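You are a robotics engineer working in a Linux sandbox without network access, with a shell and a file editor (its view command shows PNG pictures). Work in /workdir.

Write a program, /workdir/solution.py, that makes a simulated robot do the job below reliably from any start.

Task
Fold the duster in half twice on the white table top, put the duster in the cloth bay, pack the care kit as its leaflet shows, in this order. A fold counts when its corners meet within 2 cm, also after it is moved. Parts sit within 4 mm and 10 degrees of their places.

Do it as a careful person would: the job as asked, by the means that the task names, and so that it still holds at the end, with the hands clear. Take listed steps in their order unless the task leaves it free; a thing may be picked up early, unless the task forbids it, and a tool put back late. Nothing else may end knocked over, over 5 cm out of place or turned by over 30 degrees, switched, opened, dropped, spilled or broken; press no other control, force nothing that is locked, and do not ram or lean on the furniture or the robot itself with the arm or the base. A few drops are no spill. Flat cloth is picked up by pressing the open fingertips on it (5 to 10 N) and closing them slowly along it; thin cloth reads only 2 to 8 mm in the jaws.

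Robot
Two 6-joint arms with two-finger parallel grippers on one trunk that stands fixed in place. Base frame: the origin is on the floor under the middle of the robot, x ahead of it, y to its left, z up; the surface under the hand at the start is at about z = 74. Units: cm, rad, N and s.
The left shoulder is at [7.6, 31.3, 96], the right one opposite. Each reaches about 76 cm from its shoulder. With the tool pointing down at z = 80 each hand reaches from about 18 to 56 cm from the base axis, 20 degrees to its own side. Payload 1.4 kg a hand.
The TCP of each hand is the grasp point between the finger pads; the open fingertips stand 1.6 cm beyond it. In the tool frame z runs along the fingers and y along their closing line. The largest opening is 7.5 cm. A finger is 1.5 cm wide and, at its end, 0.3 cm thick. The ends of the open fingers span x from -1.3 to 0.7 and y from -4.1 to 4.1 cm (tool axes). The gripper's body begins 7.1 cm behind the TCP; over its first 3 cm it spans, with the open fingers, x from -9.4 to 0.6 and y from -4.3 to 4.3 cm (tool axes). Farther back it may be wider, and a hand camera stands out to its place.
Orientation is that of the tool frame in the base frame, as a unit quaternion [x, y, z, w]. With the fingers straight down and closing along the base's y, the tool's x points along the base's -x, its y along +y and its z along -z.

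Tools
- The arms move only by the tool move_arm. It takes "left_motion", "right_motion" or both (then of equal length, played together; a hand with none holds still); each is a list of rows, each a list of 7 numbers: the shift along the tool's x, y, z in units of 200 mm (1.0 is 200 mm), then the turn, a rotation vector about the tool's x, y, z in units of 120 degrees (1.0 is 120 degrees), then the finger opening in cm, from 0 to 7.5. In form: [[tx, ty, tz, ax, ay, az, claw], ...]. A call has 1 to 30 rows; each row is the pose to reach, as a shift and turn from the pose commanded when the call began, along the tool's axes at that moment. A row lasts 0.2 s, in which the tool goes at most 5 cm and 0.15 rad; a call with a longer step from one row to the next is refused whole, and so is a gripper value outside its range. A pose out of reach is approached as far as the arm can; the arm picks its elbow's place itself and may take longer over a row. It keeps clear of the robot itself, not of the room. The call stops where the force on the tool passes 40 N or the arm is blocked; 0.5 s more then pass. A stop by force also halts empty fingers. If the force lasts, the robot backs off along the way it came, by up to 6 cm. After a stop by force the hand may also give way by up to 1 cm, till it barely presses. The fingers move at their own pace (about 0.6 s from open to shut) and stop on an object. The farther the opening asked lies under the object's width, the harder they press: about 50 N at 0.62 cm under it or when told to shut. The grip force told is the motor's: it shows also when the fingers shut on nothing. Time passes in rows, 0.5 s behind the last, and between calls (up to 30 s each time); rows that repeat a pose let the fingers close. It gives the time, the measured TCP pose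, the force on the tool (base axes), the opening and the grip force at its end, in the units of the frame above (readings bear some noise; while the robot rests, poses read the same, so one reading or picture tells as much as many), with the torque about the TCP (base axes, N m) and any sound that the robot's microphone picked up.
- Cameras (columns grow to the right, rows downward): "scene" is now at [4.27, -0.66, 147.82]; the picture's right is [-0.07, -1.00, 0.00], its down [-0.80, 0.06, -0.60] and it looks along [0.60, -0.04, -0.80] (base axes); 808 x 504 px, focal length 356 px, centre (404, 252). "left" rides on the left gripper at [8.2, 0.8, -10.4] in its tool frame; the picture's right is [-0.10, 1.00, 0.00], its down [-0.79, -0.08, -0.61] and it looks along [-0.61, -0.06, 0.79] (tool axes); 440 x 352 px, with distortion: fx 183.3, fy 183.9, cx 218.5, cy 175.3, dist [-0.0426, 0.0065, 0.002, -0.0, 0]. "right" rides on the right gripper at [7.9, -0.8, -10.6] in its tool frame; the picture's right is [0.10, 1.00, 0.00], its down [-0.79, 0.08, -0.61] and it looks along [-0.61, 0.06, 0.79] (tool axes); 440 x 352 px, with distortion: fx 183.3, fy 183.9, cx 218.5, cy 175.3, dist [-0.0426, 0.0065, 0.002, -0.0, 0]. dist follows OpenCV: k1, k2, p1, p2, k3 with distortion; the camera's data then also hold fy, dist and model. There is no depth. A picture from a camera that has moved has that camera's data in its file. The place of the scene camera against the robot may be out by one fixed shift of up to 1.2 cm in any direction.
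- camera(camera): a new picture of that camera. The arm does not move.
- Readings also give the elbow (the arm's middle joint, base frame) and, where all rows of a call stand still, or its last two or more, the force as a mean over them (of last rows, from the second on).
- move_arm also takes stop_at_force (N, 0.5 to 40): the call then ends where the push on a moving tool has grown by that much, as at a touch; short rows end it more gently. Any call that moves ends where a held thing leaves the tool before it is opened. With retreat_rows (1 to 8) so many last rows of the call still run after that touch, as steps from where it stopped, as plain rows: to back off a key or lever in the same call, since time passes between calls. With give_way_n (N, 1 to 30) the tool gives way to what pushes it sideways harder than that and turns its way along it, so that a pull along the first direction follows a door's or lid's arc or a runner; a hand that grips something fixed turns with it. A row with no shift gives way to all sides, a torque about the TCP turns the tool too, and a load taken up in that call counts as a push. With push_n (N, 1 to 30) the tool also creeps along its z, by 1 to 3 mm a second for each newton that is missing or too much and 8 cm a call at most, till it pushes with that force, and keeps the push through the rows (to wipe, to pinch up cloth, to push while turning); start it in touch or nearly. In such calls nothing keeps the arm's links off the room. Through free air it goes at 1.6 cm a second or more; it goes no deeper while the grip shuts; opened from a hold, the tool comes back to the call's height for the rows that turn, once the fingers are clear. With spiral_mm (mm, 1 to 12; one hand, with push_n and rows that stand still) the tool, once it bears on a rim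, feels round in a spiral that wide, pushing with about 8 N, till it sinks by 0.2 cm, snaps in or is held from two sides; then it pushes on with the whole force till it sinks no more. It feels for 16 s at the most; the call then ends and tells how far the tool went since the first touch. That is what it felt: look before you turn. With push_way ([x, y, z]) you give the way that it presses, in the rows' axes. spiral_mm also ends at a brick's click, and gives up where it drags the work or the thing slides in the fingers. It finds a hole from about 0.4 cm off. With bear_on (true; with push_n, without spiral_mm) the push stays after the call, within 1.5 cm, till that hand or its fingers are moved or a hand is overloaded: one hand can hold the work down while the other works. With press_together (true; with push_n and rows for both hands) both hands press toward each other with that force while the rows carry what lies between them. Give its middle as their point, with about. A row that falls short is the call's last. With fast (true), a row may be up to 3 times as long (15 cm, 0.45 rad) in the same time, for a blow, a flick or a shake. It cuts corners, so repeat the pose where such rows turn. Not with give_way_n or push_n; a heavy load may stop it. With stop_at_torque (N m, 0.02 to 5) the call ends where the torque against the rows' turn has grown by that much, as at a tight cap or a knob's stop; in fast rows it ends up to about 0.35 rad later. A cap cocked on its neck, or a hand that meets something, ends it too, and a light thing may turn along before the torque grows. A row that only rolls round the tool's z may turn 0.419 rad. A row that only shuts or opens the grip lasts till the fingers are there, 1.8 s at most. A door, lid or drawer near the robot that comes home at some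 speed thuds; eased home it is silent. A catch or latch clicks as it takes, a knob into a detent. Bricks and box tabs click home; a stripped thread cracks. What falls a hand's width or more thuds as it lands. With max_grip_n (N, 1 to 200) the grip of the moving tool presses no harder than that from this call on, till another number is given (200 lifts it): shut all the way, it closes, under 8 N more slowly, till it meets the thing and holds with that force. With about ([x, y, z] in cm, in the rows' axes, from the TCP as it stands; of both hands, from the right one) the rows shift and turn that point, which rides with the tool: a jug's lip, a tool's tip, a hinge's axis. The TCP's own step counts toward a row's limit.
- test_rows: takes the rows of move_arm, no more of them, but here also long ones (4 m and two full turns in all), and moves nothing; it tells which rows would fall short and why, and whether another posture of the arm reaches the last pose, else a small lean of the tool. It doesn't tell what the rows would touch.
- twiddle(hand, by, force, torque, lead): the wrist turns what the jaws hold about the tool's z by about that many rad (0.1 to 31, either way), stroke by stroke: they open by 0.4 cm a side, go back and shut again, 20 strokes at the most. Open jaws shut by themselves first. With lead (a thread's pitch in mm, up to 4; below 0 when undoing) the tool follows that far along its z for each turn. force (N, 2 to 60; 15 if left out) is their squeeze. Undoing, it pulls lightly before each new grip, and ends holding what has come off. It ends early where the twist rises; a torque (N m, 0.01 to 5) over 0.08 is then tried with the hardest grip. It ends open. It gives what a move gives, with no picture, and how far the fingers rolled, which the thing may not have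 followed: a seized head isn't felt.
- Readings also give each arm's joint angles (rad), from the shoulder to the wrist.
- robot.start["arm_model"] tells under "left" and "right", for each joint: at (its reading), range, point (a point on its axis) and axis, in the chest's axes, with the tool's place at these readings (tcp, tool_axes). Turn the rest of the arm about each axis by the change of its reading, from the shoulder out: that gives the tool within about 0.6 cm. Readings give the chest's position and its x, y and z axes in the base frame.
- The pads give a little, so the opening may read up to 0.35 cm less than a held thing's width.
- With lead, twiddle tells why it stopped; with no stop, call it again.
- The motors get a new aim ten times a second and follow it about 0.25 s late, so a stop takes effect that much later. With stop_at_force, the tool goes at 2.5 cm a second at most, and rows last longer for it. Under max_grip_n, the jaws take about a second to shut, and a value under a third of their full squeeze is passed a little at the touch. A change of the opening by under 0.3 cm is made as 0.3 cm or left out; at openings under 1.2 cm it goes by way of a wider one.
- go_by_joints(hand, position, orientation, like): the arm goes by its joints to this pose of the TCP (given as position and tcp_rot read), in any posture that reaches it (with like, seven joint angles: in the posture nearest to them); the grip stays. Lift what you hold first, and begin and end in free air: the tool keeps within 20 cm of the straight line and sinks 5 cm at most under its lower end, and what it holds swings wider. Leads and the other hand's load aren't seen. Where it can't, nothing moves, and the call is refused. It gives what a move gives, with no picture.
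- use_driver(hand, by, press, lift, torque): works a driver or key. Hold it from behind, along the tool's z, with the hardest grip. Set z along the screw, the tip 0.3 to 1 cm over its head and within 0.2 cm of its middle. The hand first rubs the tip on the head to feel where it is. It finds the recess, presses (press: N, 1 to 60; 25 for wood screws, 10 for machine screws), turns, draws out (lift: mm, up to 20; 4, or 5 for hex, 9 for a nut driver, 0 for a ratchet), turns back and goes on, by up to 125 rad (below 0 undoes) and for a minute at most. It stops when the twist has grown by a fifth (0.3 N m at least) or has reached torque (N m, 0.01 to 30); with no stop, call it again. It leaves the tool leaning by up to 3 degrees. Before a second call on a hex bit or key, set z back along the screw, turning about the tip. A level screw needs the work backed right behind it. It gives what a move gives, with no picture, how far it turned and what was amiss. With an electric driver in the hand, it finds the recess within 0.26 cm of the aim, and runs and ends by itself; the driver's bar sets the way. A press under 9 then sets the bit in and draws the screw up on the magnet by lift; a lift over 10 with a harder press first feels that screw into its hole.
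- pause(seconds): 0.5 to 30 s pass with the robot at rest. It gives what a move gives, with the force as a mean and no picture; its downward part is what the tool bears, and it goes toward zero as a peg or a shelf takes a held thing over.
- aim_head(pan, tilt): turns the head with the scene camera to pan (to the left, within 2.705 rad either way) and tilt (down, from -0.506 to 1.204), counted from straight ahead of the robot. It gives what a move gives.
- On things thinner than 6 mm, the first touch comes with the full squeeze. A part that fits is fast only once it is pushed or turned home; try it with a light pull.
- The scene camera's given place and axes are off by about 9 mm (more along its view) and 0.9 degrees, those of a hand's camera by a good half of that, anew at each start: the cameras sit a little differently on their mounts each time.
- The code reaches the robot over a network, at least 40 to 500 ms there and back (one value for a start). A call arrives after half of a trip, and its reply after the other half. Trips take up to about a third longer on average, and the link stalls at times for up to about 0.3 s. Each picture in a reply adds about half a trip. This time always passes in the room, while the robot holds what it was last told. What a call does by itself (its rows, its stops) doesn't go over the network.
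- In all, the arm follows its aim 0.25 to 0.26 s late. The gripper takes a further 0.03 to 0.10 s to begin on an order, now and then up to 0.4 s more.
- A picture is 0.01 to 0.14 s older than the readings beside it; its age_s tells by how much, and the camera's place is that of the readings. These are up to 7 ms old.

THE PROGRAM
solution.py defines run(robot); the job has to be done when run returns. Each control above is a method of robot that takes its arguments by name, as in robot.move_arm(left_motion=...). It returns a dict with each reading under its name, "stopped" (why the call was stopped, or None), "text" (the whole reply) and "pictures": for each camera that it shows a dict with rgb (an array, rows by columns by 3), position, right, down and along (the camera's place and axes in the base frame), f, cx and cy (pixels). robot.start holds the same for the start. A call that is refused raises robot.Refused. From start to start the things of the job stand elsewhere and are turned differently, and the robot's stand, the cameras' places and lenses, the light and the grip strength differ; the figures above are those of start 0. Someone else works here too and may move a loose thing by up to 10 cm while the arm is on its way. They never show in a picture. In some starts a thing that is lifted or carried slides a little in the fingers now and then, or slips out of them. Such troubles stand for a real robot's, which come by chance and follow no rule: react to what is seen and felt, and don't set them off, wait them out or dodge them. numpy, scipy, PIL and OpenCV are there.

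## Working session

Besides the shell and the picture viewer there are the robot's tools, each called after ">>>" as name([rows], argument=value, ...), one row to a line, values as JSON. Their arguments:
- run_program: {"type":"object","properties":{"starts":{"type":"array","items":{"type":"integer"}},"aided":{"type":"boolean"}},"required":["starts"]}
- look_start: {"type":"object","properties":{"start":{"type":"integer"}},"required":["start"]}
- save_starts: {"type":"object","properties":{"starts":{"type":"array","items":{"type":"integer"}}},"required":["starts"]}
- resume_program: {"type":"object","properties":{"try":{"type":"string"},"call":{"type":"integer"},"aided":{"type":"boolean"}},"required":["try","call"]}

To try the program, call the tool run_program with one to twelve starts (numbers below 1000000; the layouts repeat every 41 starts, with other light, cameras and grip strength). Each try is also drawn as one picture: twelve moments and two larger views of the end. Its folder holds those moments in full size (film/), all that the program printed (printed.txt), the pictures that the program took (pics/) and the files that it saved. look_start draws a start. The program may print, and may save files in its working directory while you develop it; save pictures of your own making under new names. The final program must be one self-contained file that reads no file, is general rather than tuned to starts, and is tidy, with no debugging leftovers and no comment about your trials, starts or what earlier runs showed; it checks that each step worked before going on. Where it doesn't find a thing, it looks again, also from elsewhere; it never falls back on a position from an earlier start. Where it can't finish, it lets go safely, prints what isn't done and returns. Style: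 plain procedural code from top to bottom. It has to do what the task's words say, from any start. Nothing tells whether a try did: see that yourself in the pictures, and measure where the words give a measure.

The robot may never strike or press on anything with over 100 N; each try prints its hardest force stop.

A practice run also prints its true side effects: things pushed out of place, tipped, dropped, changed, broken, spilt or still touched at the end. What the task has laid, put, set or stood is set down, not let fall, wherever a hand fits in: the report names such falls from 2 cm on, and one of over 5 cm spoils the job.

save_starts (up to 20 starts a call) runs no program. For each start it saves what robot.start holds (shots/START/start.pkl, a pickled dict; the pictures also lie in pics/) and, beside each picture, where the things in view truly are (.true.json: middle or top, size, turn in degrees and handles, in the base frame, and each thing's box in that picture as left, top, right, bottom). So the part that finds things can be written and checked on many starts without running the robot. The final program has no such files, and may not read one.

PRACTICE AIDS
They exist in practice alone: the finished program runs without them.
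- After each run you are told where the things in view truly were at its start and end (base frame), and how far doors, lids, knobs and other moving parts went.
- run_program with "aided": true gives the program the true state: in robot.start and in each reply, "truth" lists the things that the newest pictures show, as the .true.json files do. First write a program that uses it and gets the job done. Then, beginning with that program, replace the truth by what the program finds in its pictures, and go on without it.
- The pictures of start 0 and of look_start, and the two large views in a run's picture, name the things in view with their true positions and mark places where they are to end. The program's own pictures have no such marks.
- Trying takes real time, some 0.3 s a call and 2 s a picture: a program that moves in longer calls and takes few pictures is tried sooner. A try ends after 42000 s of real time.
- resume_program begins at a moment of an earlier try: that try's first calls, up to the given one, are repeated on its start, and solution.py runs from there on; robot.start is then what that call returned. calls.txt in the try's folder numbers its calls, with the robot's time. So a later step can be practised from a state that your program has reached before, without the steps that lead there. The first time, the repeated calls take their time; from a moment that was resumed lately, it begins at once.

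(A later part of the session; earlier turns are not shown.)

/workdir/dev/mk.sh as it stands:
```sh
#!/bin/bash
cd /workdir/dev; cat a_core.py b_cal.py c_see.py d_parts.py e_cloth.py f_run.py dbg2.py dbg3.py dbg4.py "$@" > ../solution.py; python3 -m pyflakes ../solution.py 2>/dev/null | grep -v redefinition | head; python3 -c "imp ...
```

```bash
cd /workdir/dev && cat a_core.py
```

```text
"""Folds the duster twice, puts it in the cloth bay and packs the care kit."""
import math
import re

import cv2
import numpy as np
from scipy.optimize import linear_sum_assignment
from scipy.spatial import cKDTree
from scipy.spatial.transform import Rotation

# Lengths are in cm and angles in rad. Poses are (position, axes) in the base frame, corrected by the calibration.
TABLE_Z = 74.0
OPEN = 7.5
UP = np.array([0.0, 0.0, 1.0])
SIDE = {"left": 1.0, "right": -1.0}
TIP = np.array([0.0, 0.0, 1.6])
FINGERS_DOWN = np.diag([-1.0, 1.0, -1.0])

# The arms' build: a yaw joint on a column, three pitch joints, a side joint and a roll joint.
# The columns stand on a plate, given by its front left top corner.
BASE = {"left": np.array([6.0, 30.0, 96.0]), "right": np.array([6.0, -30.0, 96.0])}
PLATE = np.array([16.3, 46.0, 86.0])
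WRIST_IN_TOOL = np.array([-4.4, 0.0, -16.64])
UPPER, FORE, WRIST_LINK, SHOULDER_OUT, FORE_BEND = 26.4, 25.22, 7.39, 2.0, 0.2404
LOW = np.array([-2.58, -1.53, 0.55, -1.535, -1.535, -2.059])
HIGH = np.array([2.58, 2.05, 3.054, 1.535, 1.535, 2.059])

S = {}


class Failed(Exception):
    """A step could not be done."""


# ---------------------------------------------------------------- geometry

def rot(v):
    return cv2.Rodrigues(np.array(v, float))[0]


def rotvec(m):
    return Rotation.from_matrix(m).as_rotvec()


def norm(v):
    return float(np.linalg.norm(v))


def unit(v):
    v = np.asarray(v, float)
    return v / (np.linalg.norm(v, axis=-1, keepdims=True) + 1e-12)


def wrap(angle, period=2 * math.pi):
    return (angle + period / 2) % period - period / 2


def at(xy, z):
    return np.array([xy[0], xy[1], z], float)


def heading(angle):
    return np.array([math.cos(angle), math.sin(angle)])


def angle_of(v):
    return math.atan2(v[1], v[0])


def left_of(v):
    return np.array([-v[1], v[0]])


def chain(a, b):
    return a[0] + a[1] @ b[0], a[1] @ b[1]


def inverse(a):
    return -a[1].T @ a[0], a[1].T


def raised(pose, height):
    return pose[0] + UP * height, pose[1]


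def turned(pose, angle):
    return pose[0], pose[1] @ rot([0, 0, angle])


def nudged(pose, change):
    return pose[0] + change[:3], rot(change[3:6]) @ pose[1]


def robust_fit(errors, x, spread, scales):
    """Finds the x near zero (within about spread) that makes most of the errors small; scales narrow down."""
    x, spread = np.array(x, float), np.asarray(spread, float)
    for scale in scales:
        error = errors(x)
        slope = np.stack([(errors(x + 1e-5 * step) - error) / 1e-5 for step in np.eye(len(x))], 1)
        change = np.zeros(len(x))
        for _ in range(6):
            weighted = slope.T / (scale ** 2 + (error + slope @ change) ** 2)
            change = -np.linalg.solve(weighted @ slope + np.diag(spread ** -2), weighted @ error + x / spread ** 2)
        x += change
    return x


# ---------------------------------------------------------------- the arms' kinematics

def tool(yaw=0.0, pitch=0.0, roll=0.0):
    """Fingers down, then leaning towards the heading yaw by pitch; they close across that heading."""
    return rot([0, 0, yaw]) @ rot([0, -pitch, 0]) @ rot([roll, 0, 0]) @ FINGERS_DOWN


def bearing(hand, p):
    return angle_of(np.asarray(p, float)[:2] - BASE[hand][:2])


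def wrist_axes(angles):
    return rot([0, angles[0] - math.pi, 0]) @ rot([angles[1], 0, 0]) @ FINGERS_DOWN @ rot([0, 0, angles[2]])


def wrist_angles(hand, p, R):
    local = rot([0, 0, -bearing(hand, p + R @ WRIST_IN_TOOL)]) @ R
    z = local[:, 2]
    link = unit([z[0], 0, z[2]])
    x = np.array([link[2], 0, -link[0]])
    return np.array([math.atan2(link[0], link[2]) % (2 * math.pi), math.asin(np.clip(z[1], -1, 1)),
                     math.atan2(np.cross(x, local[:, 0]) @ z, x @ local[:, 0])])


def wrist_pose(hand, p, angles):
    local = wrist_axes(angles)
    across = -(local @ WRIST_IN_TOOL)[1] / max(norm((p - BASE[hand])[:2]), 1e-6)
    return rot([0, 0, bearing(hand, p) - math.asin(np.clip(across, -1, 1))]) @ local


def joints_for(hand, p, R):
    w = p + R @ WRIST_IN_TOOL - BASE[hand]
    aim, side, roll = wrist_angles(hand, p, R)
    out = norm(w[:2]) - WRIST_LINK * math.sin(aim) - SHOULDER_OUT
    high = w[2] - WRIST_LINK * math.cos(aim)
    bend = math.acos(np.clip((out ** 2 + high ** 2 - UPPER ** 2 - FORE ** 2) / (2 * UPPER * FORE), -1, 1))
    shoulder = math.atan2(out, high) - math.atan2(FORE * math.sin(bend), UPPER + FORE * math.cos(bend))
    elbow = bend + FORE_BEND
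    return np.array([angle_of(w), shoulder, elbow, wrap(aim - shoulder - elbow), side, roll])


def pose_for(hand, q):
    links = ((UPPER, q[1]), (FORE, q[1] + q[2] - FORE_BEND), (WRIST_LINK, q[1] + q[2] + q[3]))
    wrist = [SHOULDER_OUT + sum(size * math.sin(a) for size, a in links), 0,
             sum(size * math.cos(a) for size, a in links)]
    turn = rot([0, 0, q[0]])
    R = turn @ wrist_axes([q[1] + q[2] + q[3], q[4], q[5]])
    return BASE[hand] + turn @ wrist - R @ WRIST_IN_TOOL, R


def true_pose(hand, read):
    """Where the tool really is when the motors read this pose."""
    fix = S["fix"][hand]
    return chain(chain(fix["base"], pose_for(hand, joints_for(hand, *read) + fix["joints"])), fix["tool"])


def motor_joints(hand, p, R):
    fix = S["fix"][hand]
    return joints_for(hand, *chain(chain(inverse(fix["base"]), (p, R)), inverse(fix["tool"]))) - fix["joints"]


def margin(hand, p, R, joints=slice(6)):
    """How far the nearest joint is from its limit at this pose; below zero it is out of reach."""
    q = motor_joints(hand, p, R)
    return float(np.minimum(q - LOW, HIGH - q)[joints].min())


# ---------------------------------------------------------------- moving

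def note(reply):
    S["last"] = reply
    for hand in SIDE:
        S["read"][hand] = (np.array(reply[hand + "_position"], float),
                           Rotation.from_quat(reply[hand + "_tcp_rot"]).as_matrix())
        S["pose"][hand] = true_pose(hand, S["read"][hand])
    return reply


def resync(*hands):
    """Takes the pose that a hand has reached as the one commanded."""
    for hand in hands:
        S["sent"][hand], S["aim"][hand] = S["read"][hand], S["pose"][hand]


def other_hand(hand):
    return "left" if hand == "right" else "right"


def gap(hand):
    return S["last"][hand + "_finger_gap"]


def row_of(step, opening):
    return [float(v) for v in (*step[0] / 20, *rotvec(step[1]) / math.radians(120), opening)]


def play(frames, **options):
    """Runs rows given as {hand: (position, axes, opening)}; tells whether all of them ran in full."""
    frames = rows_through(frames, 14.0 if options.get("fast") else 4.6)
    for first in range(0, len(frames), 30):
        chunk = frames[first:first + 30]
        motions, sent = {}, {}
        for hand in chunk[0]:
            motions[hand + "_motion"] = []
            for p, R, opening in (frame[hand] for frame in chunk):
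                sent[hand] = pose_for(hand, motor_joints(hand, p, R))
                motions[hand + "_motion"].append(row_of(chain(inverse(S["sent"][hand]), sent[hand]), opening))
        reply = note(S["robot"].move_arm(**motions, **options))
        whole = not reply["stopped"] and "hand out of reach" not in reply["text"]
        for hand, (p, R, opening) in chunk[-1].items():
            S["grip"][hand], S["sent"][hand], S["aim"][hand] = opening, sent[hand], (p, R)
            if not whole or "push_n" in options or norm(p - S["pose"][hand][0]) > 6:
                resync(hand)
        if not whole:
            print("   PLAY", reply["stopped"], [l for l in reply["text"].split("\n") if "out of reach" in l])  # DEV
            return False
    return True


def rows_through(frames, step=4.6):
    """Fills in rows between frames so that no hand passes the limits of a row."""
    last = {hand: S["aim"][hand] for hand in frames[0]}
    rows = []
    for frame in frames:
        turns = {hand: rotvec(last[hand][1].T @ frame[hand][1]) for hand in frame}
        count = max(1, *(math.ceil(max(norm(frame[hand][0] - last[hand][0]) / step, norm(turns[hand]) / 0.135))
                         for hand in frame))
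        for share in np.arange(1, count + 1) / count:
            rows.append({hand: (last[hand][0] + (p - last[hand][0]) * share,
                                last[hand][1] @ rot(turns[hand] * share), opening)
                         for hand, (p, _, opening) in frame.items()})
        last = {hand: frame[hand][:2] for hand in frame}
    return rows


def reachable_pose(hand, p, angles):
    """The pose with these wrist angles, the fingers leaning outwards as much as the reach needs."""
    for lean in np.arange(0, 1.5, 0.015):
        R = wrist_pose(hand, p, angles - [lean, 0, 0])
        if margin(hand, p, R, slice(1, 4)) > 0.04:
            return R
    return wrist_pose(hand, p, angles)


def frames_along(ways, step=4.0):
    """Frames that take each hand through its list of (position, axes); the hands pass their way points together."""
    last = {hand: (S["aim"][hand][0], wrist_angles(hand, *S["aim"][hand])) for hand in ways}
    frames = []
    for goals in zip(*ways.values()):
        goals = {hand: (p, wrist_angles(hand, p, R)) for hand, (p, R) in zip(ways, goals)}
        count = max(1, *(math.ceil(max(norm(p - last[hand][0]) / step, np.abs(a - last[hand][1]).max() / 0.115))
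                         for hand, (p, a) in goals.items()))
        for share in np.arange(1, count + 1) / count:
            frame = {}
            for hand, (p, angles) in goals.items():
                p0, angles0 = last[hand]
                between = p0 + (p - p0) * share
                frame[hand] = (between, reachable_pose(hand, between, angles0 + (angles - angles0) * share),
                               S["grip"][hand])
            frames.append(frame)
        last = goals
    return frames


def travel(ways, step=4.0, **options):
    return play(frames_along(ways, step), **options)


def accepted(ways):
    """Asks the robot whether the hands could take their ways, from the second pose on, without meeting the robot itself."""
    motions = {hand + "_motion": [row_of(chain(inverse(S["sent"][hand]), pose_for(hand, motor_joints(hand, *pose))),
                                         S["grip"][hand]) for pose in way] for hand, way in ways.items()}
    for rows in motions.values():
        for before, row in zip(rows, rows[1:]):
            if math.dist(before[3:6], row[3:6]) > 1.5:
                row[3:6] = (row[3:6] - 3 * unit(row[3:6])).tolist()
    short = " ".join(re.findall(r"fall short: row ([\d, ]+)", S["robot"].test_rows(**motions)["text"]))
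    return all(row == "1" for row in re.findall(r"\d+", short))


def has_room(hand, pose, spare=0.7):
    """Whether the hand keeps clear of the robot's own body at this pose, with some room to spare."""
    p, R = pose
    if p[0] > 33 or p[2] > 98 and abs(p[1]) > 50:
        return True
    half_rolled = turned((p + [10, 0, 8], R), -0.6 * wrist_angles(hand, p, R)[2])
    return accepted({hand: [half_rolled, (p + [6, 0, 6], R), (p + [0, 0, 3], R), (p - [spare, 0, 0], R)]})


def with_room(hand, pose):
    """The same pose, moved as far ahead as it takes to clear the robot's own body."""
    return next(moved for moved in ((pose[0] + [ahead, 0, 0], pose[1]) for ahead in range(0, 32, 2))
                if has_room(hand, moved))


def straight(hand, p, R=None, step=3.0, rest=0, **options):
    """Moves in a straight line without changing the lean for the sake of reach."""
    frame = {hand: (np.asarray(p, float), S["aim"][hand][1] if R is None else R, S["grip"][hand])}
    return play(rows_through([frame], step) + [frame] * rest, **options)


def set_grip(hands, openings, **options):
    return play([{hand: (*S["aim"][hand], opening) for hand in hands} for opening in openings], **options)


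def park(*hands):
    """Lifts the hands and takes them to the sides, out of the scene camera's way."""
    ways = {}
    for hand in hands:
        p, R = S["aim"][hand]
        rest = (np.array([22.0, 52.0 * SIDE[hand], 100.0]), tool(0.9 * SIDE[hand], 0.1))
        if norm(p - rest[0]) > 3:
            up = with_room(hand, (at(p, max(p[2], 94.0)), R))
            ways[hand] = [up, (np.array([max(up[0][0], 30.0), up[0][1], up[0][2]]), R) if abs(p[1]) < 44 else up, rest]
    if ways and not travel(ways):
        for hand, way in ways.items():
            if not travel({hand: [(S["aim"][hand][0] + [6, 0, 3], S["aim"][hand][1]), way[-1]]}):
                regain_posture(hand, way[-1])


def regain_posture(hand, pose):
    """Takes an arm that is stuck, as with its elbow bent the wrong way, to this pose by its joints."""
    q = motor_joints(hand, *pose)
    p, R = pose_for(hand, q)
    try:
        note(S["robot"].go_by_joints(hand=hand, position=p.tolist(), like=np.insert(q, 2, 0.0).tolist(),
                                     orientation=Rotation.from_matrix(R).as_quat().tolist()))
    except S["robot"].Refused as refusal:
        print("The arm cannot be moved by its joints:", refusal)
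    resync(hand)


# ---------------------------------------------------------------- cameras

def camera_of(shot):
    axes = np.array([shot["right"], shot["down"], shot["along"]], float).T
    return {"pose": (np.array(shot["position"], float), Rotation.from_matrix(axes).as_matrix()),
            "f": np.array([shot["f"], shot.get("fy", shot["f"])], float),
            "c": np.array([shot["cx"], shot["cy"]], float),
            "dist": np.array(shot.get("dist", np.zeros(5)), float), "rgb": np.asarray(shot["rgb"], np.uint8)}


def raw_picture(name):
    reply = S["robot"].camera(camera=name)
    S["truth"] = {t["name"]: t for t in reply.get("truth", [])}  # DEV
    return dict(camera_of(reply["pictures"][name]), name=name, gap=gap(name) if name in SIDE else None)


def calibrated(cam):
    """The same picture with the camera's true pose; of a hand's camera also with the tool's pose at that moment."""
    fix = S["fix"][cam["name"]]
    if cam["name"] == "scene":
        return dict(cam, pose=nudged(cam["pose"], fix))
    held_at = true_pose(cam["name"], chain(cam["pose"], inverse(fix["told mount"])))
    return dict(cam, pose=chain(held_at, fix["mount"]), tool=held_at)


def picture(name):
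    return calibrated(raw_picture(name))


def distort(xy, k):
    x, y = xy[..., 0], xy[..., 1]
    r2 = np.minimum(x * x + y * y, 3.5)
    radial = 1 + r2 * (k[0] + r2 * (k[1] + r2 * k[4]))
    return np.stack([x * radial + 2 * k[2] * x * y + k[3] * (r2 + 2 * x * x),
                     y * radial + k[2] * (r2 + 2 * y * y) + 2 * k[3] * x * y], -1)


def project(cam, points):
    q = (np.asarray(points, float) - cam["pose"][0]) @ cam["pose"][1]
    return distort(q[..., :2] / np.maximum(q[..., 2:], 0.01), cam["dist"]) * cam["f"] + cam["c"]


def sights(cam, pixels):
    """The unit rays through these pixels in the camera's own axes."""
    seen = (np.asarray(pixels, float) - cam["c"]) / cam["f"]
    xy = seen.copy()
    for _ in range(8):
        xy += seen - distort(xy, cam["dist"])
    return unit(np.concatenate([xy, np.ones_like(xy[..., :1])], -1))


def on_plane(cam, pixels, z):
    p, R = cam["pose"]
    rays = sights(cam, pixels) @ R.T
    return p + rays * ((z - p[2]) / np.minimum(rays[..., 2], -1e-3))[..., None]


def sample(image, pixels, outside=None):
    """The image's values at these pixels; beyond its border outside, or else the border's."""
    pixels = np.clip(pixels, -1e4, 1e4).astype(np.float32)
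    flat = pixels.reshape(-1, 2)
    padded = np.zeros((-(-len(flat) // 256) * 256, 2), np.float32)
    padded[:len(flat)] = flat
    border = cv2.BORDER_REPLICATE if outside is None else cv2.BORDER_CONSTANT
    values = cv2.remap(image, padded.reshape(-1, 256, 2), None, cv2.INTER_LINEAR, borderMode=border,
                       borderValue=[outside or 0] * 4)
    return values.reshape(-1, *image.shape[2:])[:len(flat)].reshape(pixels.shape[:-1] + image.shape[2:])
```

```bash
cd /workdir/dev && ./mk.sh l2.py && ls -la ../solution.py; nproc; free -g | head -2
```

```text
-rw-r--r-- 1 agent agent 141413 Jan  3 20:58 ../solution.py
2
               total        used        free      shared  buff/cache   available
Mem:               3           0           3           0           0           3
```

>>> run_program(starts=[1,3,5,7,9,12,15,19,22,25,27,30], aided=true)

```text
start 1: the program ran to its end; ended at 1656 s after 1021 calls; force stops 0; side effects: none; picture: runs/165_start1/film.png
truly, at the start (base frame, cm): duster middle [46.8, -9.9, 76.3], its own corners [[42.0, -10.0, 74.1], [47.0, -18.9, 74.1], [41.4, -12.8, 78.1], [45.3, 1.7, 74.1]], 20% lying open; white table top top [56.0, -7.0, 74.0], turned -90.0 degrees; cloth bay top [49.5, -39.5, 74.4], turned -90.0 degrees; worktop oil bottle middle [41.2, 33.7, 79.6], turned 100.0 degrees; green beeswax tin middle [39.8, 13.2, 76.3], turned 169.0 degrees; touch up pot middle [34.1, 33.1, 76.9], turned 22.0 degrees; cork block middle [67.2, 37.2, 77.7], turned -61.0 degrees; brown filler stick middle [35.2, 22.5, 77.0], turned 163.0 degrees; white filler stick middle [25.9, 11.2, 77.0], turned 16.0 degrees; black filler stick middle [52.5, 30.4, 77.0], turned 38.0 degrees; yellow filler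 stick middle [59.9, 8.6, 77.0], turned -160.0 degrees; care kit caddy middle [43.1, -39.5, 75.7], turned -90.0 degrees
truly, at the end (base frame, cm): duster middle [46.5, 0.2, 74.7], its own corners [[50.3, -20.0, 74.1], [33.5, 1.4, 74.1], [50.3, 20.1, 74.1], [40.5, -3.7, 74.1]], 48% lying open; white table top top [56.0, -7.0, 74.0], turned -90.0 degrees; cloth bay top [49.5, -39.5, 74.4], turned -90.0 degrees; worktop oil bottle middle [34.4, -32.7, 80.0], turned -54.0 degrees; green beeswax tin middle [34.6, -39.6, 76.7], turned 75.0 degrees; touch up pot middle [34.6, -46.3, 77.3], turned -118.0 degrees; cork block middle [28.3, -39.6, 78.1], turned 90.0 degrees; brown filler stick middle [28.3, -45.0, 77.4], turned 0.0 degrees; white filler stick middle [28.3, -30.4, 77.4], turned 89.0 degrees; black filler stick middle [28.2, -48.7, 77.4], turned -90.0 degrees; yellow filler stick middle [28.3, -34.1, 77.4], turned 180.0 degrees; care kit caddy middle [43.2, -39.5, 75.7], turned -90.0 degrees; folded shorts middle [41.0, 73.8, 76.4], turned -89.0 degrees; folded shorts middle [40.4, 72.9, 74.8], turned -91.0 degrees

start 3: the program ran to its end; ended at 1536 s after 1141 calls; force stops 0; side effects: none; picture: runs/165_start3/film.png
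truly, at the start (base frame, cm): duster middle [41.4, -12.6, 76.3], its own corners [[35.3, -12.5, 74.1], [38.0, -22.5, 74.1], [36.0, -12.8, 78.3], [43.4, -1.0, 74.1]], 23% lying open; white table top top [51.0, -12.0, 74.0], turned -90.0 degrees; cloth bay top [44.5, -44.5, 74.4], turned -90.0 degrees; worktop oil bottle middle [43.5, 22.1, 79.6], turned 58.0 degrees; green beeswax tin middle [58.4, 14.6, 76.3], turned -46.0 degrees; touch up pot middle [21.3, 33.6, 76.9], turned 46.0 degrees; cork block middle [27.5, 25.6, 77.7], turned -114.0 degrees; brown filler stick middle [71.5, 26.5, 77.0], turned 82.0 degrees; white filler stick middle [46.7, 13.8, 77.0], turned -99.0 degrees; black filler stick middle [62.8, 26.2, 77.0], turned 148.0 degrees; yellow filler stick middle [29.0, 3.0, 77.0], turned -102.0 degrees; folded shorts middle [36.0, 68.8, 76.4], turned -89.0 degrees; folded shorts middle [35.4, 67.9, 74.8], turned -91.0 degrees; care kit caddy middle [38.1, -44.5, 75.7], turned -90.0 degrees
truly, at the end (base frame, cm): duster middle [50.7, 1.5, 74.9], its own corners [[53.4, -16.0, 74.1], [53.6, 12.4, 75.2], [37.2, 13.1, 75.6], [51.2, 4.7, 74.2]], 35% lying open; white table top top [51.0, -12.0, 74.0], turned -90.0 degrees; cloth bay top [44.5, -44.5, 74.4], turned -90.0 degrees; worktop oil bottle middle [29.4, -37.8, 80.0], turned -80.0 degrees; green beeswax tin middle [29.5, -44.6, 76.7], turned -177.0 degrees; touch up pot middle [29.6, -51.4, 77.3], turned -101.0 degrees; cork block middle [23.2, -44.6, 78.1], turned 90.0 degrees; brown filler stick middle [23.3, -50.0, 77.4], turned -91.0 degrees; white filler stick middle [23.3, -35.4, 77.4], turned -91.0 degrees; black filler stick middle [23.2, -53.6, 77.4], turned 0.0 degrees; yellow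 filler stick middle [23.3, -39.0, 77.4], turned 90.0 degrees; care kit caddy middle [38.1, -44.5, 75.7], turned -90.0 degrees; folded shorts middle [36.0, 68.8, 76.4], turned -89.0 degrees; folded shorts middle [35.4, 67.9, 74.8], turned -91.0 degrees

start 5: the program ran to its end; ended at 1610 s after 1149 calls; force stops 0; side effects: none; picture: runs/165_start5/film.png
truly, at the start (base frame, cm): duster middle [45.0, -14.4, 76.0], its own corners [[39.8, -17.1, 74.1], [48.6, -24.8, 74.1], [41.0, -18.5, 78.3], [42.2, -1.1, 74.1]], 21% lying open; white table top top [56.0, -12.0, 74.0], turned -90.0 degrees; cloth bay top [49.5, -44.5, 74.4], turned -90.0 degrees; worktop oil bottle middle [34.1, 28.6, 79.6], turned 174.0 degrees; green beeswax tin middle [67.2, 16.9, 76.3], turned 47.0 degrees; touch up pot middle [44.4, 13.7, 76.9], turned -108.0 degrees; cork block middle [65.6, 33.7, 77.7], turned 153.0 degrees; brown filler stick middle [40.1, 34.7, 77.0], turned 42.0 degrees; white filler stick middle [31.9, 22.8, 77.0], turned -10.0 degrees; black filler stick middle [41.8, 21.8, 77.0], turned 137.0 degrees; yellow filler stick middle [38.3, 16.8, 77.0], turned 135.0 degrees; folded shorts middle [41.0, 68.8, 76.4], turned -89.0 degrees; folded shorts middle [40.4, 67.9, 74.8], turned -91.0 degrees; care kit caddy middle [43.1, -44.5, 75.7], turned -90.0 degrees
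truly, at the end (base frame, cm): duster middle [46.3, -10.2, 75.1], its own corners [[30.2, -15.4, 74.2], [45.6, 4.5, 76.9], [47.8, -4.2, 74.1], [52.5, -20.0, 74.7]], 55% lying open; white table top top [56.0, -12.0, 74.0], turned -90.0 degrees; cloth bay top [49.5, -44.5, 74.4], turned -90.0 degrees; worktop oil bottle middle [34.4, -37.6, 80.0], turned 36.0 degrees; green beeswax tin middle [34.4, -44.4, 76.7], turned -120.0 degrees; touch up pot middle [34.5, -51.2, 77.3], turned 133.0 degrees; cork block middle [28.3, -44.4, 78.1], turned -90.0 degrees; brown filler stick middle [28.3, -49.9, 77.4], turned 179.0 degrees; white filler stick middle [28.3, -35.4, 77.4], turned -1.0 degrees; black filler stick middle [28.2, -53.6, 77.4], turned -1.0 degrees; yellow filler stick middle [28.3, -39.0, 77.4], turned 0.0 degrees; care kit caddy middle [43.2, -44.5, 75.7], turned -90.0 degrees; folded shorts middle [41.0, 68.8, 76.4], turned -89.0 degrees; folded shorts middle [40.4, 67.9, 74.8], turned -91.0 degrees

start 7: the program ran to its end; ended at 1654 s after 1343 calls; force stops 1, the hardest at 40 N; side effects: none; picture: runs/165_start7/film.png
truly, at the start (base frame, cm): duster middle [38.2, -7.2, 76.0], its own corners [[35.4, -12.6, 74.1], [43.7, -16.1, 74.1], [33.9, -11.5, 77.5], [33.6, 4.1, 74.1]], 21% lying open; white table top top [46.0, -7.0, 74.0], turned -90.0 degrees; cloth bay top [39.5, -39.5, 74.4], turned -90.0 degrees; worktop oil bottle middle [22.2, 23.3, 79.6], turned 63.0 degrees; green beeswax tin middle [23.9, 35.4, 76.3], turned 66.0 degrees; touch up pot middle [40.4, 30.3, 76.9], turned -177.0 degrees; cork block middle [49.1, 24.3, 77.7], turned 154.0 degrees; brown filler stick middle [41.5, 24.4, 77.0],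 turned 149.0 degrees; white filler stick middle [53.2, 8.3, 77.0], turned -5.0 degrees; black filler stick middle [36.1, 15.5, 77.0], turned 90.0 degrees; yellow filler stick middle [22.9, 12.4, 77.0], turned -117.0 degrees; care kit caddy middle [33.1, -39.5, 75.7], turned -90.0 degrees; care kit leaflet middle [66.0, -35.8, 87.3], turned -98.0 degrees
truly, at the end (base frame, cm): duster middle [47.5, -2.2, 74.5], its own corners [[51.3, -23.6, 74.1], [38.4, -2.5, 74.1], [50.3, 18.8, 75.3], [40.0, -1.4, 74.1]], 47% lying open; white table top top [46.0, -7.0, 74.0], turned -90.0 degrees; cloth bay top [42.4, -39.5, 74.4], turned -85.0 degrees; worktop oil bottle middle [26.9, -34.3, 80.0], turned 7.0 degrees; green beeswax tin middle [27.5, -41.1, 76.7], turned -92.0 degrees; touch up pot middle [28.2, -47.8, 77.3], turned 38.0 degrees; cork block middle [21.3, -41.6, 78.1], turned -85.0 degrees; brown filler stick middle [20.7, -36.1, 77.4], turned 5.0 degrees; white filler stick middle [22.1, -50.7, 77.4], turned -175.0 degrees; black filler stick middle [20.4, -32.5, 77.4], turned -85.0 degrees; yellow filler stick middle [21.8, -47.0, 77.4], turned 94.0 degrees; care kit caddy middle [36.1, -40.1, 75.7], turned -85.0 degrees; folded shorts middle [31.0, 73.8, 76.4], turned -89.0 degrees; folded shorts middle [30.4, 72.9, 74.8], turned -91.0 degrees

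start 9: the program ran to its end; ended at 2382 s after 1570 calls; force stops 6, the hardest at 50 N; side effects: none; picture: runs/165_start9/film.png
truly, at the start (base frame, cm): duster middle [46.4, -18.3, 76.2], its own corners [[41.6, -18.1, 74.1], [44.7, -27.9, 74.1], [39.1, -16.8, 77.1], [54.7, -7.0, 74.1]], 21% lying open; white table top top [51.0, -17.0, 74.0], turned -90.0 degrees; cloth bay top [44.5, -49.5, 74.4], turned -90.0 degrees; worktop oil bottle middle [61.0, 15.2, 79.6], turned 125.0 degrees; green beeswax tin middle [61.8, 27.5, 76.3], turned -39.0 degrees; touch up pot middle [48.6, 19.8, 76.9], turned 40.0 degrees; cork block middle [43.2, 5.3, 77.7], turned 29.0 degrees; brown filler stick middle [38.8, 16.2, 77.0], turned -14.0 degrees; white filler stick middle [54.3, 7.5, 77.0], turned 112.0 degrees; black filler stick middle [33.5, 22.1, 77.0], turned -97.0 degrees; yellow filler stick middle [37.0, -0.3, 77.0], turned 32.0 degrees; folded shorts middle [36.0, 63.8, 76.4], turned -89.0 degrees; folded shorts middle [35.4, 62.9, 74.8], turned -91.0 degrees; care kit caddy middle [38.1, -49.5, 75.7], turned -90.0 degrees; level middle [56.5, 70.0, 75.8], turned -84.0 degrees
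truly, at the end (base frame, cm): duster middle [42.9, -2.6, 74.3], its own corners [[56.9, -15.6, 76.0], [31.8, -12.8, 74.1], [29.8, 12.2, 74.1], [47.8, 9.3, 74.6]], 82% lying open; white table top top [51.0, -17.0, 74.0], turned -90.0 degrees; cloth bay top [44.6, -49.4, 74.4], turned -90.0 degrees; worktop oil bottle middle [29.6, -42.6, 80.0], turned 48.0 degrees; green beeswax tin middle [61.8, 27.5, 76.3], turned -39.0 degrees; touch up pot middle [29.4, -56.1, 77.3], turned -97.0 degrees; cork block middle [58.6, 35.1, 77.7], turned 96.0 degrees; brown filler stick middle [23.3, -54.8, 77.4], turned 180.0 degrees; white filler stick middle [23.4, -40.2, 77.4], turned -90.0 degrees; black filler stick middle [23.3, -58.5, 77.4], turned 0.0 degrees; yellow filler stick middle [23.3, -44.0, 77.4], turned -90.0 degrees; care kit caddy middle [38.2, -49.4, 75.7], turned -90.0 degrees; folded shorts middle [36.0, 63.8, 76.4], turned -89.0 degrees; folded shorts middle [35.4, 62.9, 74.8], turned -91.0 degrees

start 12: the program ran to its end; ended at 2265 s after 1394 calls; force stops 0; side effects: none; picture: runs/165_start12/film.png
truly, at the start (base frame, cm): duster middle [42.4, -13.5, 76.0], its own corners [[37.6, -16.2, 74.3], [45.8, -22.8, 74.1], [36.9, -16.3, 74.4], [36.5, -2.3, 74.1]], 23% lying open; white table top top [51.0, -17.0, 74.0], turned -90.0 degrees; cloth bay top [44.5, -49.5, 74.4], turned -90.0 degrees; worktop oil bottle middle [61.1, 29.4, 79.6], turned -97.0 degrees; green beeswax tin middle [41.2, 16.0, 76.3], turned 34.0 degrees; touch up pot middle [28.5, 17.6, 76.9], turned 148.0 degrees; cork block middle [29.4, -2.3, 77.7], turned 172.0 degrees; brown filler stick middle [60.0, 19.8, 77.0], turned -166.0 degrees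; white filler stick middle [21.5, 10.1, 77.0], turned -27.0 degrees; black filler stick middle [53.8, 19.3, 77.0], turned -145.0 degrees; yellow filler stick middle [27.7, 22.5, 77.0], turned 180.0 degrees; care kit caddy middle [38.1, -49.5, 75.7], turned -90.0 degrees; folded shorts middle [36.0, 63.8, 76.4], turned -89.0 degrees; folded shorts middle [35.4, 62.9, 74.8], turned -91.0 degrees; care kit leaflet middle [69.9, -46.5, 87.3], turned -94.0 degrees
truly, at the end (base frame, cm): duster middle [36.0, -12.4, 75.8], its own corners [[28.6, -8.8, 74.1], [29.7, -5.1, 74.8], [37.1, -9.4, 76.5], [44.2, -5.8, 74.3]], 23% lying open; white table top top [51.0, -17.0, 74.0], turned -90.0 degrees; cloth bay top [44.7, -49.6, 74.4], turned -90.0 degrees; worktop oil bottle middle [29.7, -42.8, 80.0], turned 113.0 degrees; green beeswax tin middle [29.7, -49.7, 76.7], turned -91.0 degrees; touch up pot middle [29.7, -56.5, 77.3], turned 59.0 degrees; cork block middle [23.4, -49.7, 78.1], turned 90.0 degrees; brown filler stick middle [23.4, -55.1, 77.4], turned 0.0 degrees; white filler stick middle [23.4, -40.5, 77.4], turned 180.0 degrees; black filler stick middle [23.4, -58.8, 77.4], turned 90.0 degrees; yellow filler stick middle [23.4, -44.1, 77.4], turned 90.0 degrees; care kit caddy middle [38.3, -49.6, 75.7], turned -90.0 degrees; folded shorts middle [36.0, 63.8, 76.4], turned -89.0 degrees; folded shorts middle [35.4, 62.9, 74.8], turned -91.0 degrees

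start 15: the program ran to its end; ended at 1486 s after 1098 calls; force stops 1, the hardest at 41 N; side effects: none; picture: runs/165_start15/film.png
truly, at the start (base frame, cm): duster middle [47.3, -9.1, 75.8], its own corners [[42.2, -9.1, 74.1], [44.8, -19.0, 74.1], [42.1, -11.7, 78.5], [49.1, 3.6, 74.1]], 21% lying open; white table top top [56.0, -7.0, 74.0], turned -90.0 degrees; cloth bay top [49.5, -39.5, 74.4], turned -90.0 degrees; worktop oil bottle middle [67.1, 21.2, 79.6], turned -138.0 degrees; green beeswax tin middle [48.8, 21.9, 76.3], turned -124.0 degrees; touch up pot middle [45.2, 47.0, 76.9], turned 136.0 degrees; cork block middle [39.2, 6.2, 77.7], turned -95.0 degrees; brown filler stick middle [39.3, 14.7, 77.0], turned 131.0 degrees; white filler stick middle [31.4, 37.5, 77.0], turned 21.0 degrees; black filler stick middle [26.8, 33.3, 77.0], turned -44.0 degrees; yellow filler stick middle [24.6, 20.0, 77.0], turned 170.0 degrees; care kit caddy middle [43.1, -39.5, 75.7], turned -90.0 degrees
truly, at the end (base frame, cm): duster middle [46.5, -8.9, 74.8], its own corners [[40.3, -15.6, 75.1], [32.7, -13.9, 74.9], [43.8, 7.9, 74.8], [51.6, 2.5, 74.3]], 53% lying open; white table top top [56.0, -7.0, 74.0], turned -90.0 degrees; cloth bay top [49.5, -39.5, 74.4], turned -90.0 degrees; worktop oil bottle middle [34.4, -32.7, 80.0], turned 79.0 degrees; green beeswax tin middle [34.6, -39.4, 76.7], turned 123.0 degrees; touch up pot middle [34.6, -46.2, 77.3], turned -18.0 degrees; cork block middle [28.2, -39.5, 78.1], turned 90.0 degrees; brown filler stick middle [28.3, -44.9, 77.4], turned 0.0 degrees; white filler stick middle [28.3, -30.4, 77.4], turned 0.0 degrees; black filler stick middle [28.2, -48.6, 77.4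], turned -180.0 degrees; yellow filler stick middle [28.3, -34.1, 77.4], turned 179.0 degrees; care kit caddy middle [43.2, -39.5, 75.7], turned -90.0 degrees; folded shorts middle [41.0, 73.8, 76.4], turned -89.0 degrees; folded shorts middle [40.4, 72.9, 74.8], turned -91.0 degrees

start 19: the program ran to its end; ended at 2278 s after 2240 calls; force stops 0; side effects: none; picture: runs/165_start19/film.png
truly, at the start (base frame, cm): duster middle [38.8, -13.2, 76.4], its own corners [[33.3, -15.1, 74.1], [42.2, -20.6, 74.1], [32.4, -17.3, 76.2], [33.2, -2.7, 74.1]], 21% lying open; white table top top [51.0, -12.0, 74.0], turned -90.0 degrees; cloth bay top [44.5, -44.5, 74.4], turned -90.0 degrees; worktop oil bottle middle [29.2, 7.9, 79.6], turned 62.0 degrees; green beeswax tin middle [35.1, 36.2, 76.3], turned -107.0 degrees; touch up pot middle [64.1, 17.1, 76.9], turned 35.0 degrees; cork block middle [43.6, 33.5, 77.7], turned 102.0 degrees; brown filler stick middle [60.0, 7.6, 77.0], turned -118.0 degrees; white filler stick middle [46.5, 17.9, 77.0], turned 102.0 degrees; black filler stick middle [39.0, 10.3, 77.0], turned -2.0 degrees; yellow filler stick middle [20.8, 27.5, 77.0], turned -172.0 degrees; care kit caddy middle [38.1, -44.5, 75.7], turned -90.0 degrees; folded shorts middle [36.0, 68.8, 76.4], turned -89.0 degrees; folded shorts middle [35.4, 67.9, 74.8], turned -91.0 degrees
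truly, at the end (base frame, cm): duster middle [42.9, -1.5, 74.1], its own corners [[29.2, 12.7, 75.3], [28.7, -15.9, 74.8], [57.7, -15.6, 74.9], [57.5, 12.6, 75.2]], 98% lying open; white table top top [51.0, -12.0, 74.0], turned -90.0 degrees; cloth bay top [44.9, -44.5, 74.4], turned -90.0 degrees; worktop oil bottle middle [30.1, -37.7, 80.0], turned -28.0 degrees; green beeswax tin middle [30.0, -44.3, 76.7], turned 103.0 degrees; touch up pot middle [30.0, -51.2, 77.3], turned -69.0 degrees; cork block middle [43.6, 33.5, 77.7], turned 102.0 degrees; brown filler stick middle [23.7, -46.3, 77.2], turned 90.0 degrees; white filler stick middle [23.7, -35.2, 77.4], turned -91.0 degrees; black filler stick middle [23.7, -53.6, 77.4], turned -91.0 degrees; yellow filler stick middle [20.8, 27.5, 77.0], turned -172.0 degrees; care kit caddy middle [38.6, -44.4, 75.7], turned -90.0 degrees; folded shorts middle [36.0, 68.8, 76.4], turned -89.0 degrees; folded shorts middle [35.4, 67.9, 74.8], turned -91.0 degrees

start 22: the program ran to its end; ended at 2026 s after 1248 calls; force stops 0; side effects: none; picture: runs/165_start22/film.png
truly, at the start (base frame, cm): duster middle [48.8, -9.8, 76.4], its own corners [[44.4, -7.8, 74.9], [46.9, -21.5, 75.1], [45.6, -10.7, 80.6], [50.1, 3.1, 76.5]], 22% lying open; white table top top [56.0, -7.0, 74.0], turned -90.0 degrees; cloth bay top [49.5, -39.5, 74.4], turned -90.0 degrees; worktop oil bottle middle [30.3, 25.2, 79.6], turned 85.0 degrees; green beeswax tin middle [41.5, 39.2, 76.3], turned 171.0 degrees; touch up pot middle [37.7, 5.1, 76.9], turned -25.0 degrees; cork block middle [55.1, 32.4, 77.7], turned 25.0 degrees; brown filler stick middle [34.9, 37.5, 77.0], turned -121.0 degrees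; white filler stick middle [62.1, 17.8, 77.0], turned -123.0 degrees; black filler stick middle [48.6, 20.5, 77.0], turned -83.0 degrees; yellow filler stick middle [29.5, 10.2, 77.0], turned -44.0 degrees; care kit caddy middle [43.1, -39.5, 75.7], turned -90.0 degrees; folded shorts middle [41.0, 73.8, 76.4], turned -89.0 degrees; folded shorts middle [40.4, 72.9, 74.8], turned -91.0 degrees
truly, at the end (base frame, cm): duster middle [43.6, -1.7, 74.4], its own corners [[31.5, -16.0, 74.1], [52.8, -14.2, 74.9], [56.5, 10.3, 77.0], [32.5, 9.6, 74.1]], 82% lying open; white table top top [56.0, -7.0, 74.0], turned -90.0 degrees; cloth bay top [49.5, -39.5, 74.4], turned -90.0 degrees; worktop oil bottle middle [34.6, -32.7, 80.0], turned -38.0 degrees; green beeswax tin middle [41.5, 39.2, 76.3], turned 171.0 degrees; touch up pot middle [34.6, -46.4, 77.3], turned -108.0 degrees; cork block middle [55.1, 32.4, 77.7], turned 25.0 degrees; brown filler stick middle [28.3, -44.9, 77.4], turned 90.0 degrees; white filler stick middle [28.3, -30.3, 77.4], turned -90.0 degrees; black filler stick middle [28.3, -48.6, 77.4], turned 180.0 degrees; yellow filler stick middle [28.3, -34.0, 77.4], turned 90.0 degrees; care kit caddy middle [43.2, -39.5, 75.7], turned -90.0 degrees; folded shorts middle [41.0, 73.8, 76.4], turned -89.0 degrees; folded shorts middle [40.4, 72.9, 74.8], turned -91.0 degrees

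start 25: the program ran to its end; ended at 1869 s after 1320 calls; force stops 1, the hardest at 53 N; side effects: none; picture: runs/165_start25/film.png
truly, at the start (base frame, cm): duster middle [35.2, -14.2, 76.1], its own corners [[30.4, -15.0, 74.1], [36.5, -25.5, 74.1], [29.6, -18.3, 77.8], [36.3, -0.8, 74.1]], 21% lying open; white table top top [46.0, -12.0, 74.0], turned -90.0 degrees; cloth bay top [39.5, -44.5, 74.4], turned -90.0 degrees; worktop oil bottle middle [52.8, 19.7, 79.6], turned -173.0 degrees; green beeswax tin middle [26.4, 39.3, 76.3], turned -120.0 degrees; touch up pot middle [45.2, 0.2, 76.9], turned -157.0 degrees; cork block middle [45.6, 37.6, 77.7], turned 16.0 degrees; brown filler stick middle [45.3, 8.6, 77.0], turned -23.0 degrees; white filler stick middle [27.2, 16.6, 77.0], turned 10.0 degrees; black filler stick middle [37.8, 13.7, 77.0], turned 49.0 degrees; yellow filler stick middle [30.9, 7.6, 77.0], turned -148.0 degrees; care kit caddy middle [33.1, -44.5, 75.7], turned -90.0 degrees; folded shorts middle [31.0, 68.8, 76.4], turned -89.0 degrees; folded shorts middle [30.4, 67.9, 74.8], turned -91.0 degrees; care kit leaflet middle [63.9, -34.5, 87.3], turned -96.0 degrees; level middle [51.5, 75.0, 75.8], turned -84.0 degrees
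truly, at the end (base frame, cm): duster middle [43.6, -1.9, 74.3], its own corners [[50.5, 19.1, 74.1], [31.2, -1.7, 74.9], [48.1, -23.0, 75.6], [31.1, -2.0, 74.6]], 47% lying open; white table top top [46.0, -12.0, 74.0], turned -90.0 degrees; cloth bay top [42.2, -44.5, 74.4], turned -91.0 degrees; worktop oil bottle middle [27.4, -37.5, 80.0], turned 47.0 degrees; green beeswax tin middle [27.2, -44.2, 76.7], turned 59.0 degrees; touch up pot middle [27.2, -51.0, 77.3], turned 87.0 degrees; cork block middle [21.0, -44.2, 78.1], turned 89.0 degrees; brown filler stick middle [20.9, -49.6, 77.4], turned 179.0 degrees; white filler stick middle [21.2, -34.9, 77.4], turned -1.0 degrees; black filler stick middle [20.8, -53.3, 77.4], turned -91.0 degrees; yellow filler stick middle [21.0, -38.6, 77.4], turned 89.0 degrees; care kit caddy middle [35.9, -44.4, 75.7], turned -91.0 degrees; folded shorts middle [31.0, 68.8, 76.4], turned -89.0 degrees; folded shorts middle [30.4, 67.9, 74.8], turned -91.0 degrees

start 27: the program ran to its end; ended at 2024 s after 1235 calls; force stops 1, the hardest at 40 N; side effects: ck white on the floor; picture: runs/165_start27/film.png
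truly, at the start (base frame, cm): duster middle [54.5, 1.3, 76.3], its own corners [[49.1, 1.2, 74.2], [53.0, -9.9, 74.2], [48.7, -0.9, 78.9], [57.4, 14.3, 74.1]], 21% lying open; cloth bay top [54.5, -34.5, 74.4], turned -90.0 degrees; worktop oil bottle middle [33.4, 36.7, 79.6], turned 6.0 degrees; green beeswax tin middle [75.8, 16.6, 76.3], turned 53.0 degrees; touch up pot middle [41.9, 45.9, 76.9], turned 140.0 degrees; cork block middle [46.6, 16.9, 77.7], turned 144.0 degrees; brown filler stick middle [50.7, 47.1, 77.0], turned -57.0 degrees; white filler stick middle [60.2, 21.7, 77.0], turned -4.0 degrees; black filler stick middle [54.6, 24.5, 77.0], turned -82.0 degrees; yellow filler stick middle [71.2, 33.4, 77.0], turned -77.0 degrees; care kit caddy middle [48.1, -34.5, 75.7], turned -90.0 degrees
truly, at the end (base frame, cm): duster middle [47.5, -0.5, 74.4], its own corners [[53.6, 19.4, 75.7], [39.1, -1.9, 74.1], [52.8, -21.0, 75.6], [40.3, -0.4, 74.9]], 47% lying open; white table top top [61.0, -2.0, 74.0], turned -90.0 degrees; cloth bay top [54.5, -34.5, 74.4], turned -90.0 degrees; worktop oil bottle middle [39.6, -27.6, 80.0], turned -102.0 degrees; green beeswax tin middle [75.8, 16.6, 76.3], turned 53.0 degrees; touch up pot middle [39.5, -41.3, 77.3], turned 2.0 degrees; cork block middle [44.6, 34.1, 77.7], turned -175.0 degrees; brown filler stick middle [33.2, -39.9, 77.4], turned -179.0 degrees; white filler stick middle [-2.8, -91.9, 0.9], turned 42.0 degrees; black filler stick middle [33.2, -43.6, 77.4], turned -180.0 degrees; yellow filler stick middle [33.3, -29.0, 77.4], turned -180.0 degrees; care kit caddy middle [48.2, -34.5, 75.7], turned -90.0 degrees

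start 30: the program ran to its end; ended at 1734 s after 1195 calls; force stops 1, the hardest at 56 N; side effects: none; picture: runs/165_start30/film.png
truly, at the start (base frame, cm): duster middle [50.4, -15.8, 75.9], its own corners [[44.9, -16.0, 74.1], [49.1, -26.1, 74.1], [43.6, -17.9, 77.9], [52.4, -2.7, 74.1]], 22% lying open; white table top top [56.0, -17.0, 74.0], turned -90.0 degrees; cloth bay top [49.5, -49.5, 74.4], turned -90.0 degrees; worktop oil bottle middle [50.7, 19.1, 79.6], turned -134.0 degrees; green beeswax tin middle [32.0, 21.8, 76.3], turned -109.0 degrees; touch up pot middle [43.3, 19.4, 76.9], turned -52.0 degrees; cork block middle [35.8, -6.8, 77.7], turned 93.0 degrees; brown filler stick middle [59.1, 2.7, 77.0], turned 143.0 degrees; white filler stick middle [37.8, 11.3, 77.0], turned 92.0 degrees; black filler stick middle [55.4, 26.3, 77.0], turned -110.0 degrees; yellow filler stick middle [44.6, 7.4, 77.0], turned 163.0 degrees; folded shorts middle [41.0, 63.8, 76.4], turned -89.0 degrees; folded shorts middle [40.4, 62.9, 74.8], turned -91.0 degrees; care kit caddy middle [43.1, -49.5, 75.7], turned -90.0 degrees
truly, at the end (base frame, cm): duster middle [37.4, -0.2, 75.1], its own corners [[43.3, 11.4, 74.1], [36.2, 11.1, 74.1], [21.9, -4.8, 74.1], [46.7, -10.3, 76.1]], 47% lying open; white table top top [56.0, -17.0, 74.0], turned -90.0 degrees; cloth bay top [49.5, -49.5, 74.4], turned -90.0 degrees; worktop oil bottle middle [34.5, -42.7, 80.0], turned 98.0 degrees; green beeswax tin middle [34.6, -49.6, 76.7], turned 133.0 degrees; touch up pot middle [34.5, -56.4, 77.3], turned 91.0 degrees; cork block middle [28.2, -49.5, 78.1], turned -90.0 degrees; brown filler stick middle [28.3, -55.0, 77.4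], turned 0.0 degrees; white filler stick middle [28.2, -40.4, 77.4], turned 0.0 degrees; black filler stick middle [28.3, -58.7, 77.4], turned 90.0 degrees; yellow filler stick middle [28.3, -44.0, 77.4], turned 0.0 degrees; care kit caddy middle [43.2, -49.5, 75.7], turned -90.0 degrees; folded shorts middle [41.0, 63.8, 76.4], turned -89.0 degrees; folded shorts middle [40.4, 62.9, 74.8], turned -91.0 degrees
```

```bash
cd /workdir/dev && python3 s2.py '165*' 2>&1 | cut -c1-400 | head -150
```

```text
1: 10=20 T 13=41 U 16=61 E 24=87 E f FOLDED@457 (0.0 0.0 0.3) (0.0 0.1 0.8) True 44=51 45=52 TURNED(0.4 0.8) REL 13.3 70=28 PACKET(12.6) rej(1.0 2.8 12.6) 71=28 T 74=23 T 77=26 T 80=27 T 83=32 T 86=28 T 89=48
3: 12=23 T 15=45 U 18=73 U 21=60 E 29=98 E f FOLDED@467 (-5.6 -0.6 1.2) (-5.9 -0.5 0.0) False 49=49 rej(5.8 5.9 29.9) unf 54=87 U arm! lost:take_up 56=87 U 59=62 E 66=88 E f FOLDED@754 (0.0 -0.3 1.6) (0.2 -0.1 0.5) True 86=52 87=51 TURNED(0.5 1.5) REL 4.4 112=28 PACKET(4.0) rej(0.6 1.5 4.0) 113=28 T 116=50 N 118=35
5: 12=21 T 15=59 E 22=82 E 30=86 U 33=65 E 41=85 E f 51=86 U lost:turn_out 54=39 N 56=36 U 59=43 U 62=79 E 69=93 U lost:turn_out 72=93 N 74=49 T 77=48 U 80=55
7: 12=21 T 15=61 E 22=79 E 30=87 E f FOLDED@487 (-0.6 0.3 1.1) (0.3 0.5 0.2) False 50=53 rej(0.6 1.3 29.7) unf 57=91 E f FOLDED@644 (0.1 0.1 0.5) (0.6 -0.3 0.5) True 77=51 78=51 TURNED(0.7 0.8) force! lost:second_fold 88=50 TURNED(0.6 0.9) rej(0.6 0.9 29.3) 89=50 T 92=48 N 94=44 T 97=38 U lost:turn_out 100=42 N 102=52 T 105=47
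9: 16=21 T 19=18 T 22=51 N 24=28 T 27=34 U 30=36 N 32=66 U 35=64 U 38=72 E 45=81 U 48=49 U 51=78 N 53=64 U 56=53 U 59=53 U 62=72 E 70=82 force!
12: 18=23 T 21=30 T 24=47 U 27=45 N 29=50 U arm! 32=45 N 34=73 E 41=88 N 43=65 U arm! 46=47 U arm! lost:turn_out 49=31 T 52=26 T 55=23
15: 12=21 T 15=23 T 18=40 U 21=75 E 29=96 E f FOLDED@468 (0.3 -1.3 0.2) (0.5 1.1 0.3) True 49=50 50=50 TURNED(1.3 1.6) force! REL 4.1 75=27 PACKET(3.8) rej(1.8 2.5 3.8) 76=27 T 79=24 N 81=30 T 84=40 N 86=35 U 89=43 U 92=46 U ?! 95=53
19: 12=21 T 15=47 U 18=48 U arm! lost:take_up 20=48 U 23=62 E 31=87 E f FOLDED@473 (-0.1 1.2 1.3) (0.5 0.0 0.7) True 51=53 52=52 TURNED(0.8 1.9) lost:second_fold 62=45 TURNED(0.6 0.9) rej(0.6 0.9 29.1) 63=45 U 66=71 U 69=71 U 72=64 N 74=83 U lost:turn_out 79=73 N 81=65 U 84=61 E 92=87 E f 102=98
22: 12=22 T 15=43 U 18=68 U 21=59 E 29=81 U 32=80 N 34=67 U 37=75 U arm! 40=60 U 43=71 E 51=85 U lost:turn_out 54=85 U 57=57 N 59=87 E 66=89 E 73=82 arm!
25: 14=21 T 17=33 T 20=38 U 23=45 N 25=38 U 28=43 N 30=70 U 33=73 E 40=94 E 48=89 E f FOLDED@934 (-0.4 -0.1 0.4) (-0.1 0.1 0.6) True 68=52 69=52 TURNED(0.7 0.8) force! REL 2.4 94=26 PACKET(2.3) rej(0.3 0.8 2.3) 95=26 T 98=47 body!
27: 8=21 T 11=24 T 14=45 U 17=68 E 25=95 E 34=80 E 42=87 U 45=84 E 52=96 U 55=72 E 63=87 E f FOLDED@748 (-3.5 -2.7 1.6) (-6.4 -0.5 0.1) True 83=51 84=51 TURNED(4.8 6.1) force! REL 10.7 109=27 PACKET(10.7) rej(2.7 4.1 10.7) 110=27 T 113=47
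30: 16=22 T 19=56 E 27=85 N 29=86 E f FOLDED@510 (-6.7 -0.8 0.2) (-6.7 -0.5 0.5) True 49=51 50=51 TURNED(6.6 6.8) force! REL 13.4 75=26 PACKET(13.4) 79=25 BAY(12.4)@706 rej(1.6 5.7 12.4) 80=25 T 83=27 N 85=24 T 88=28 N 90=36 U 93=60 U arm! lost:turn_out 96=44
```

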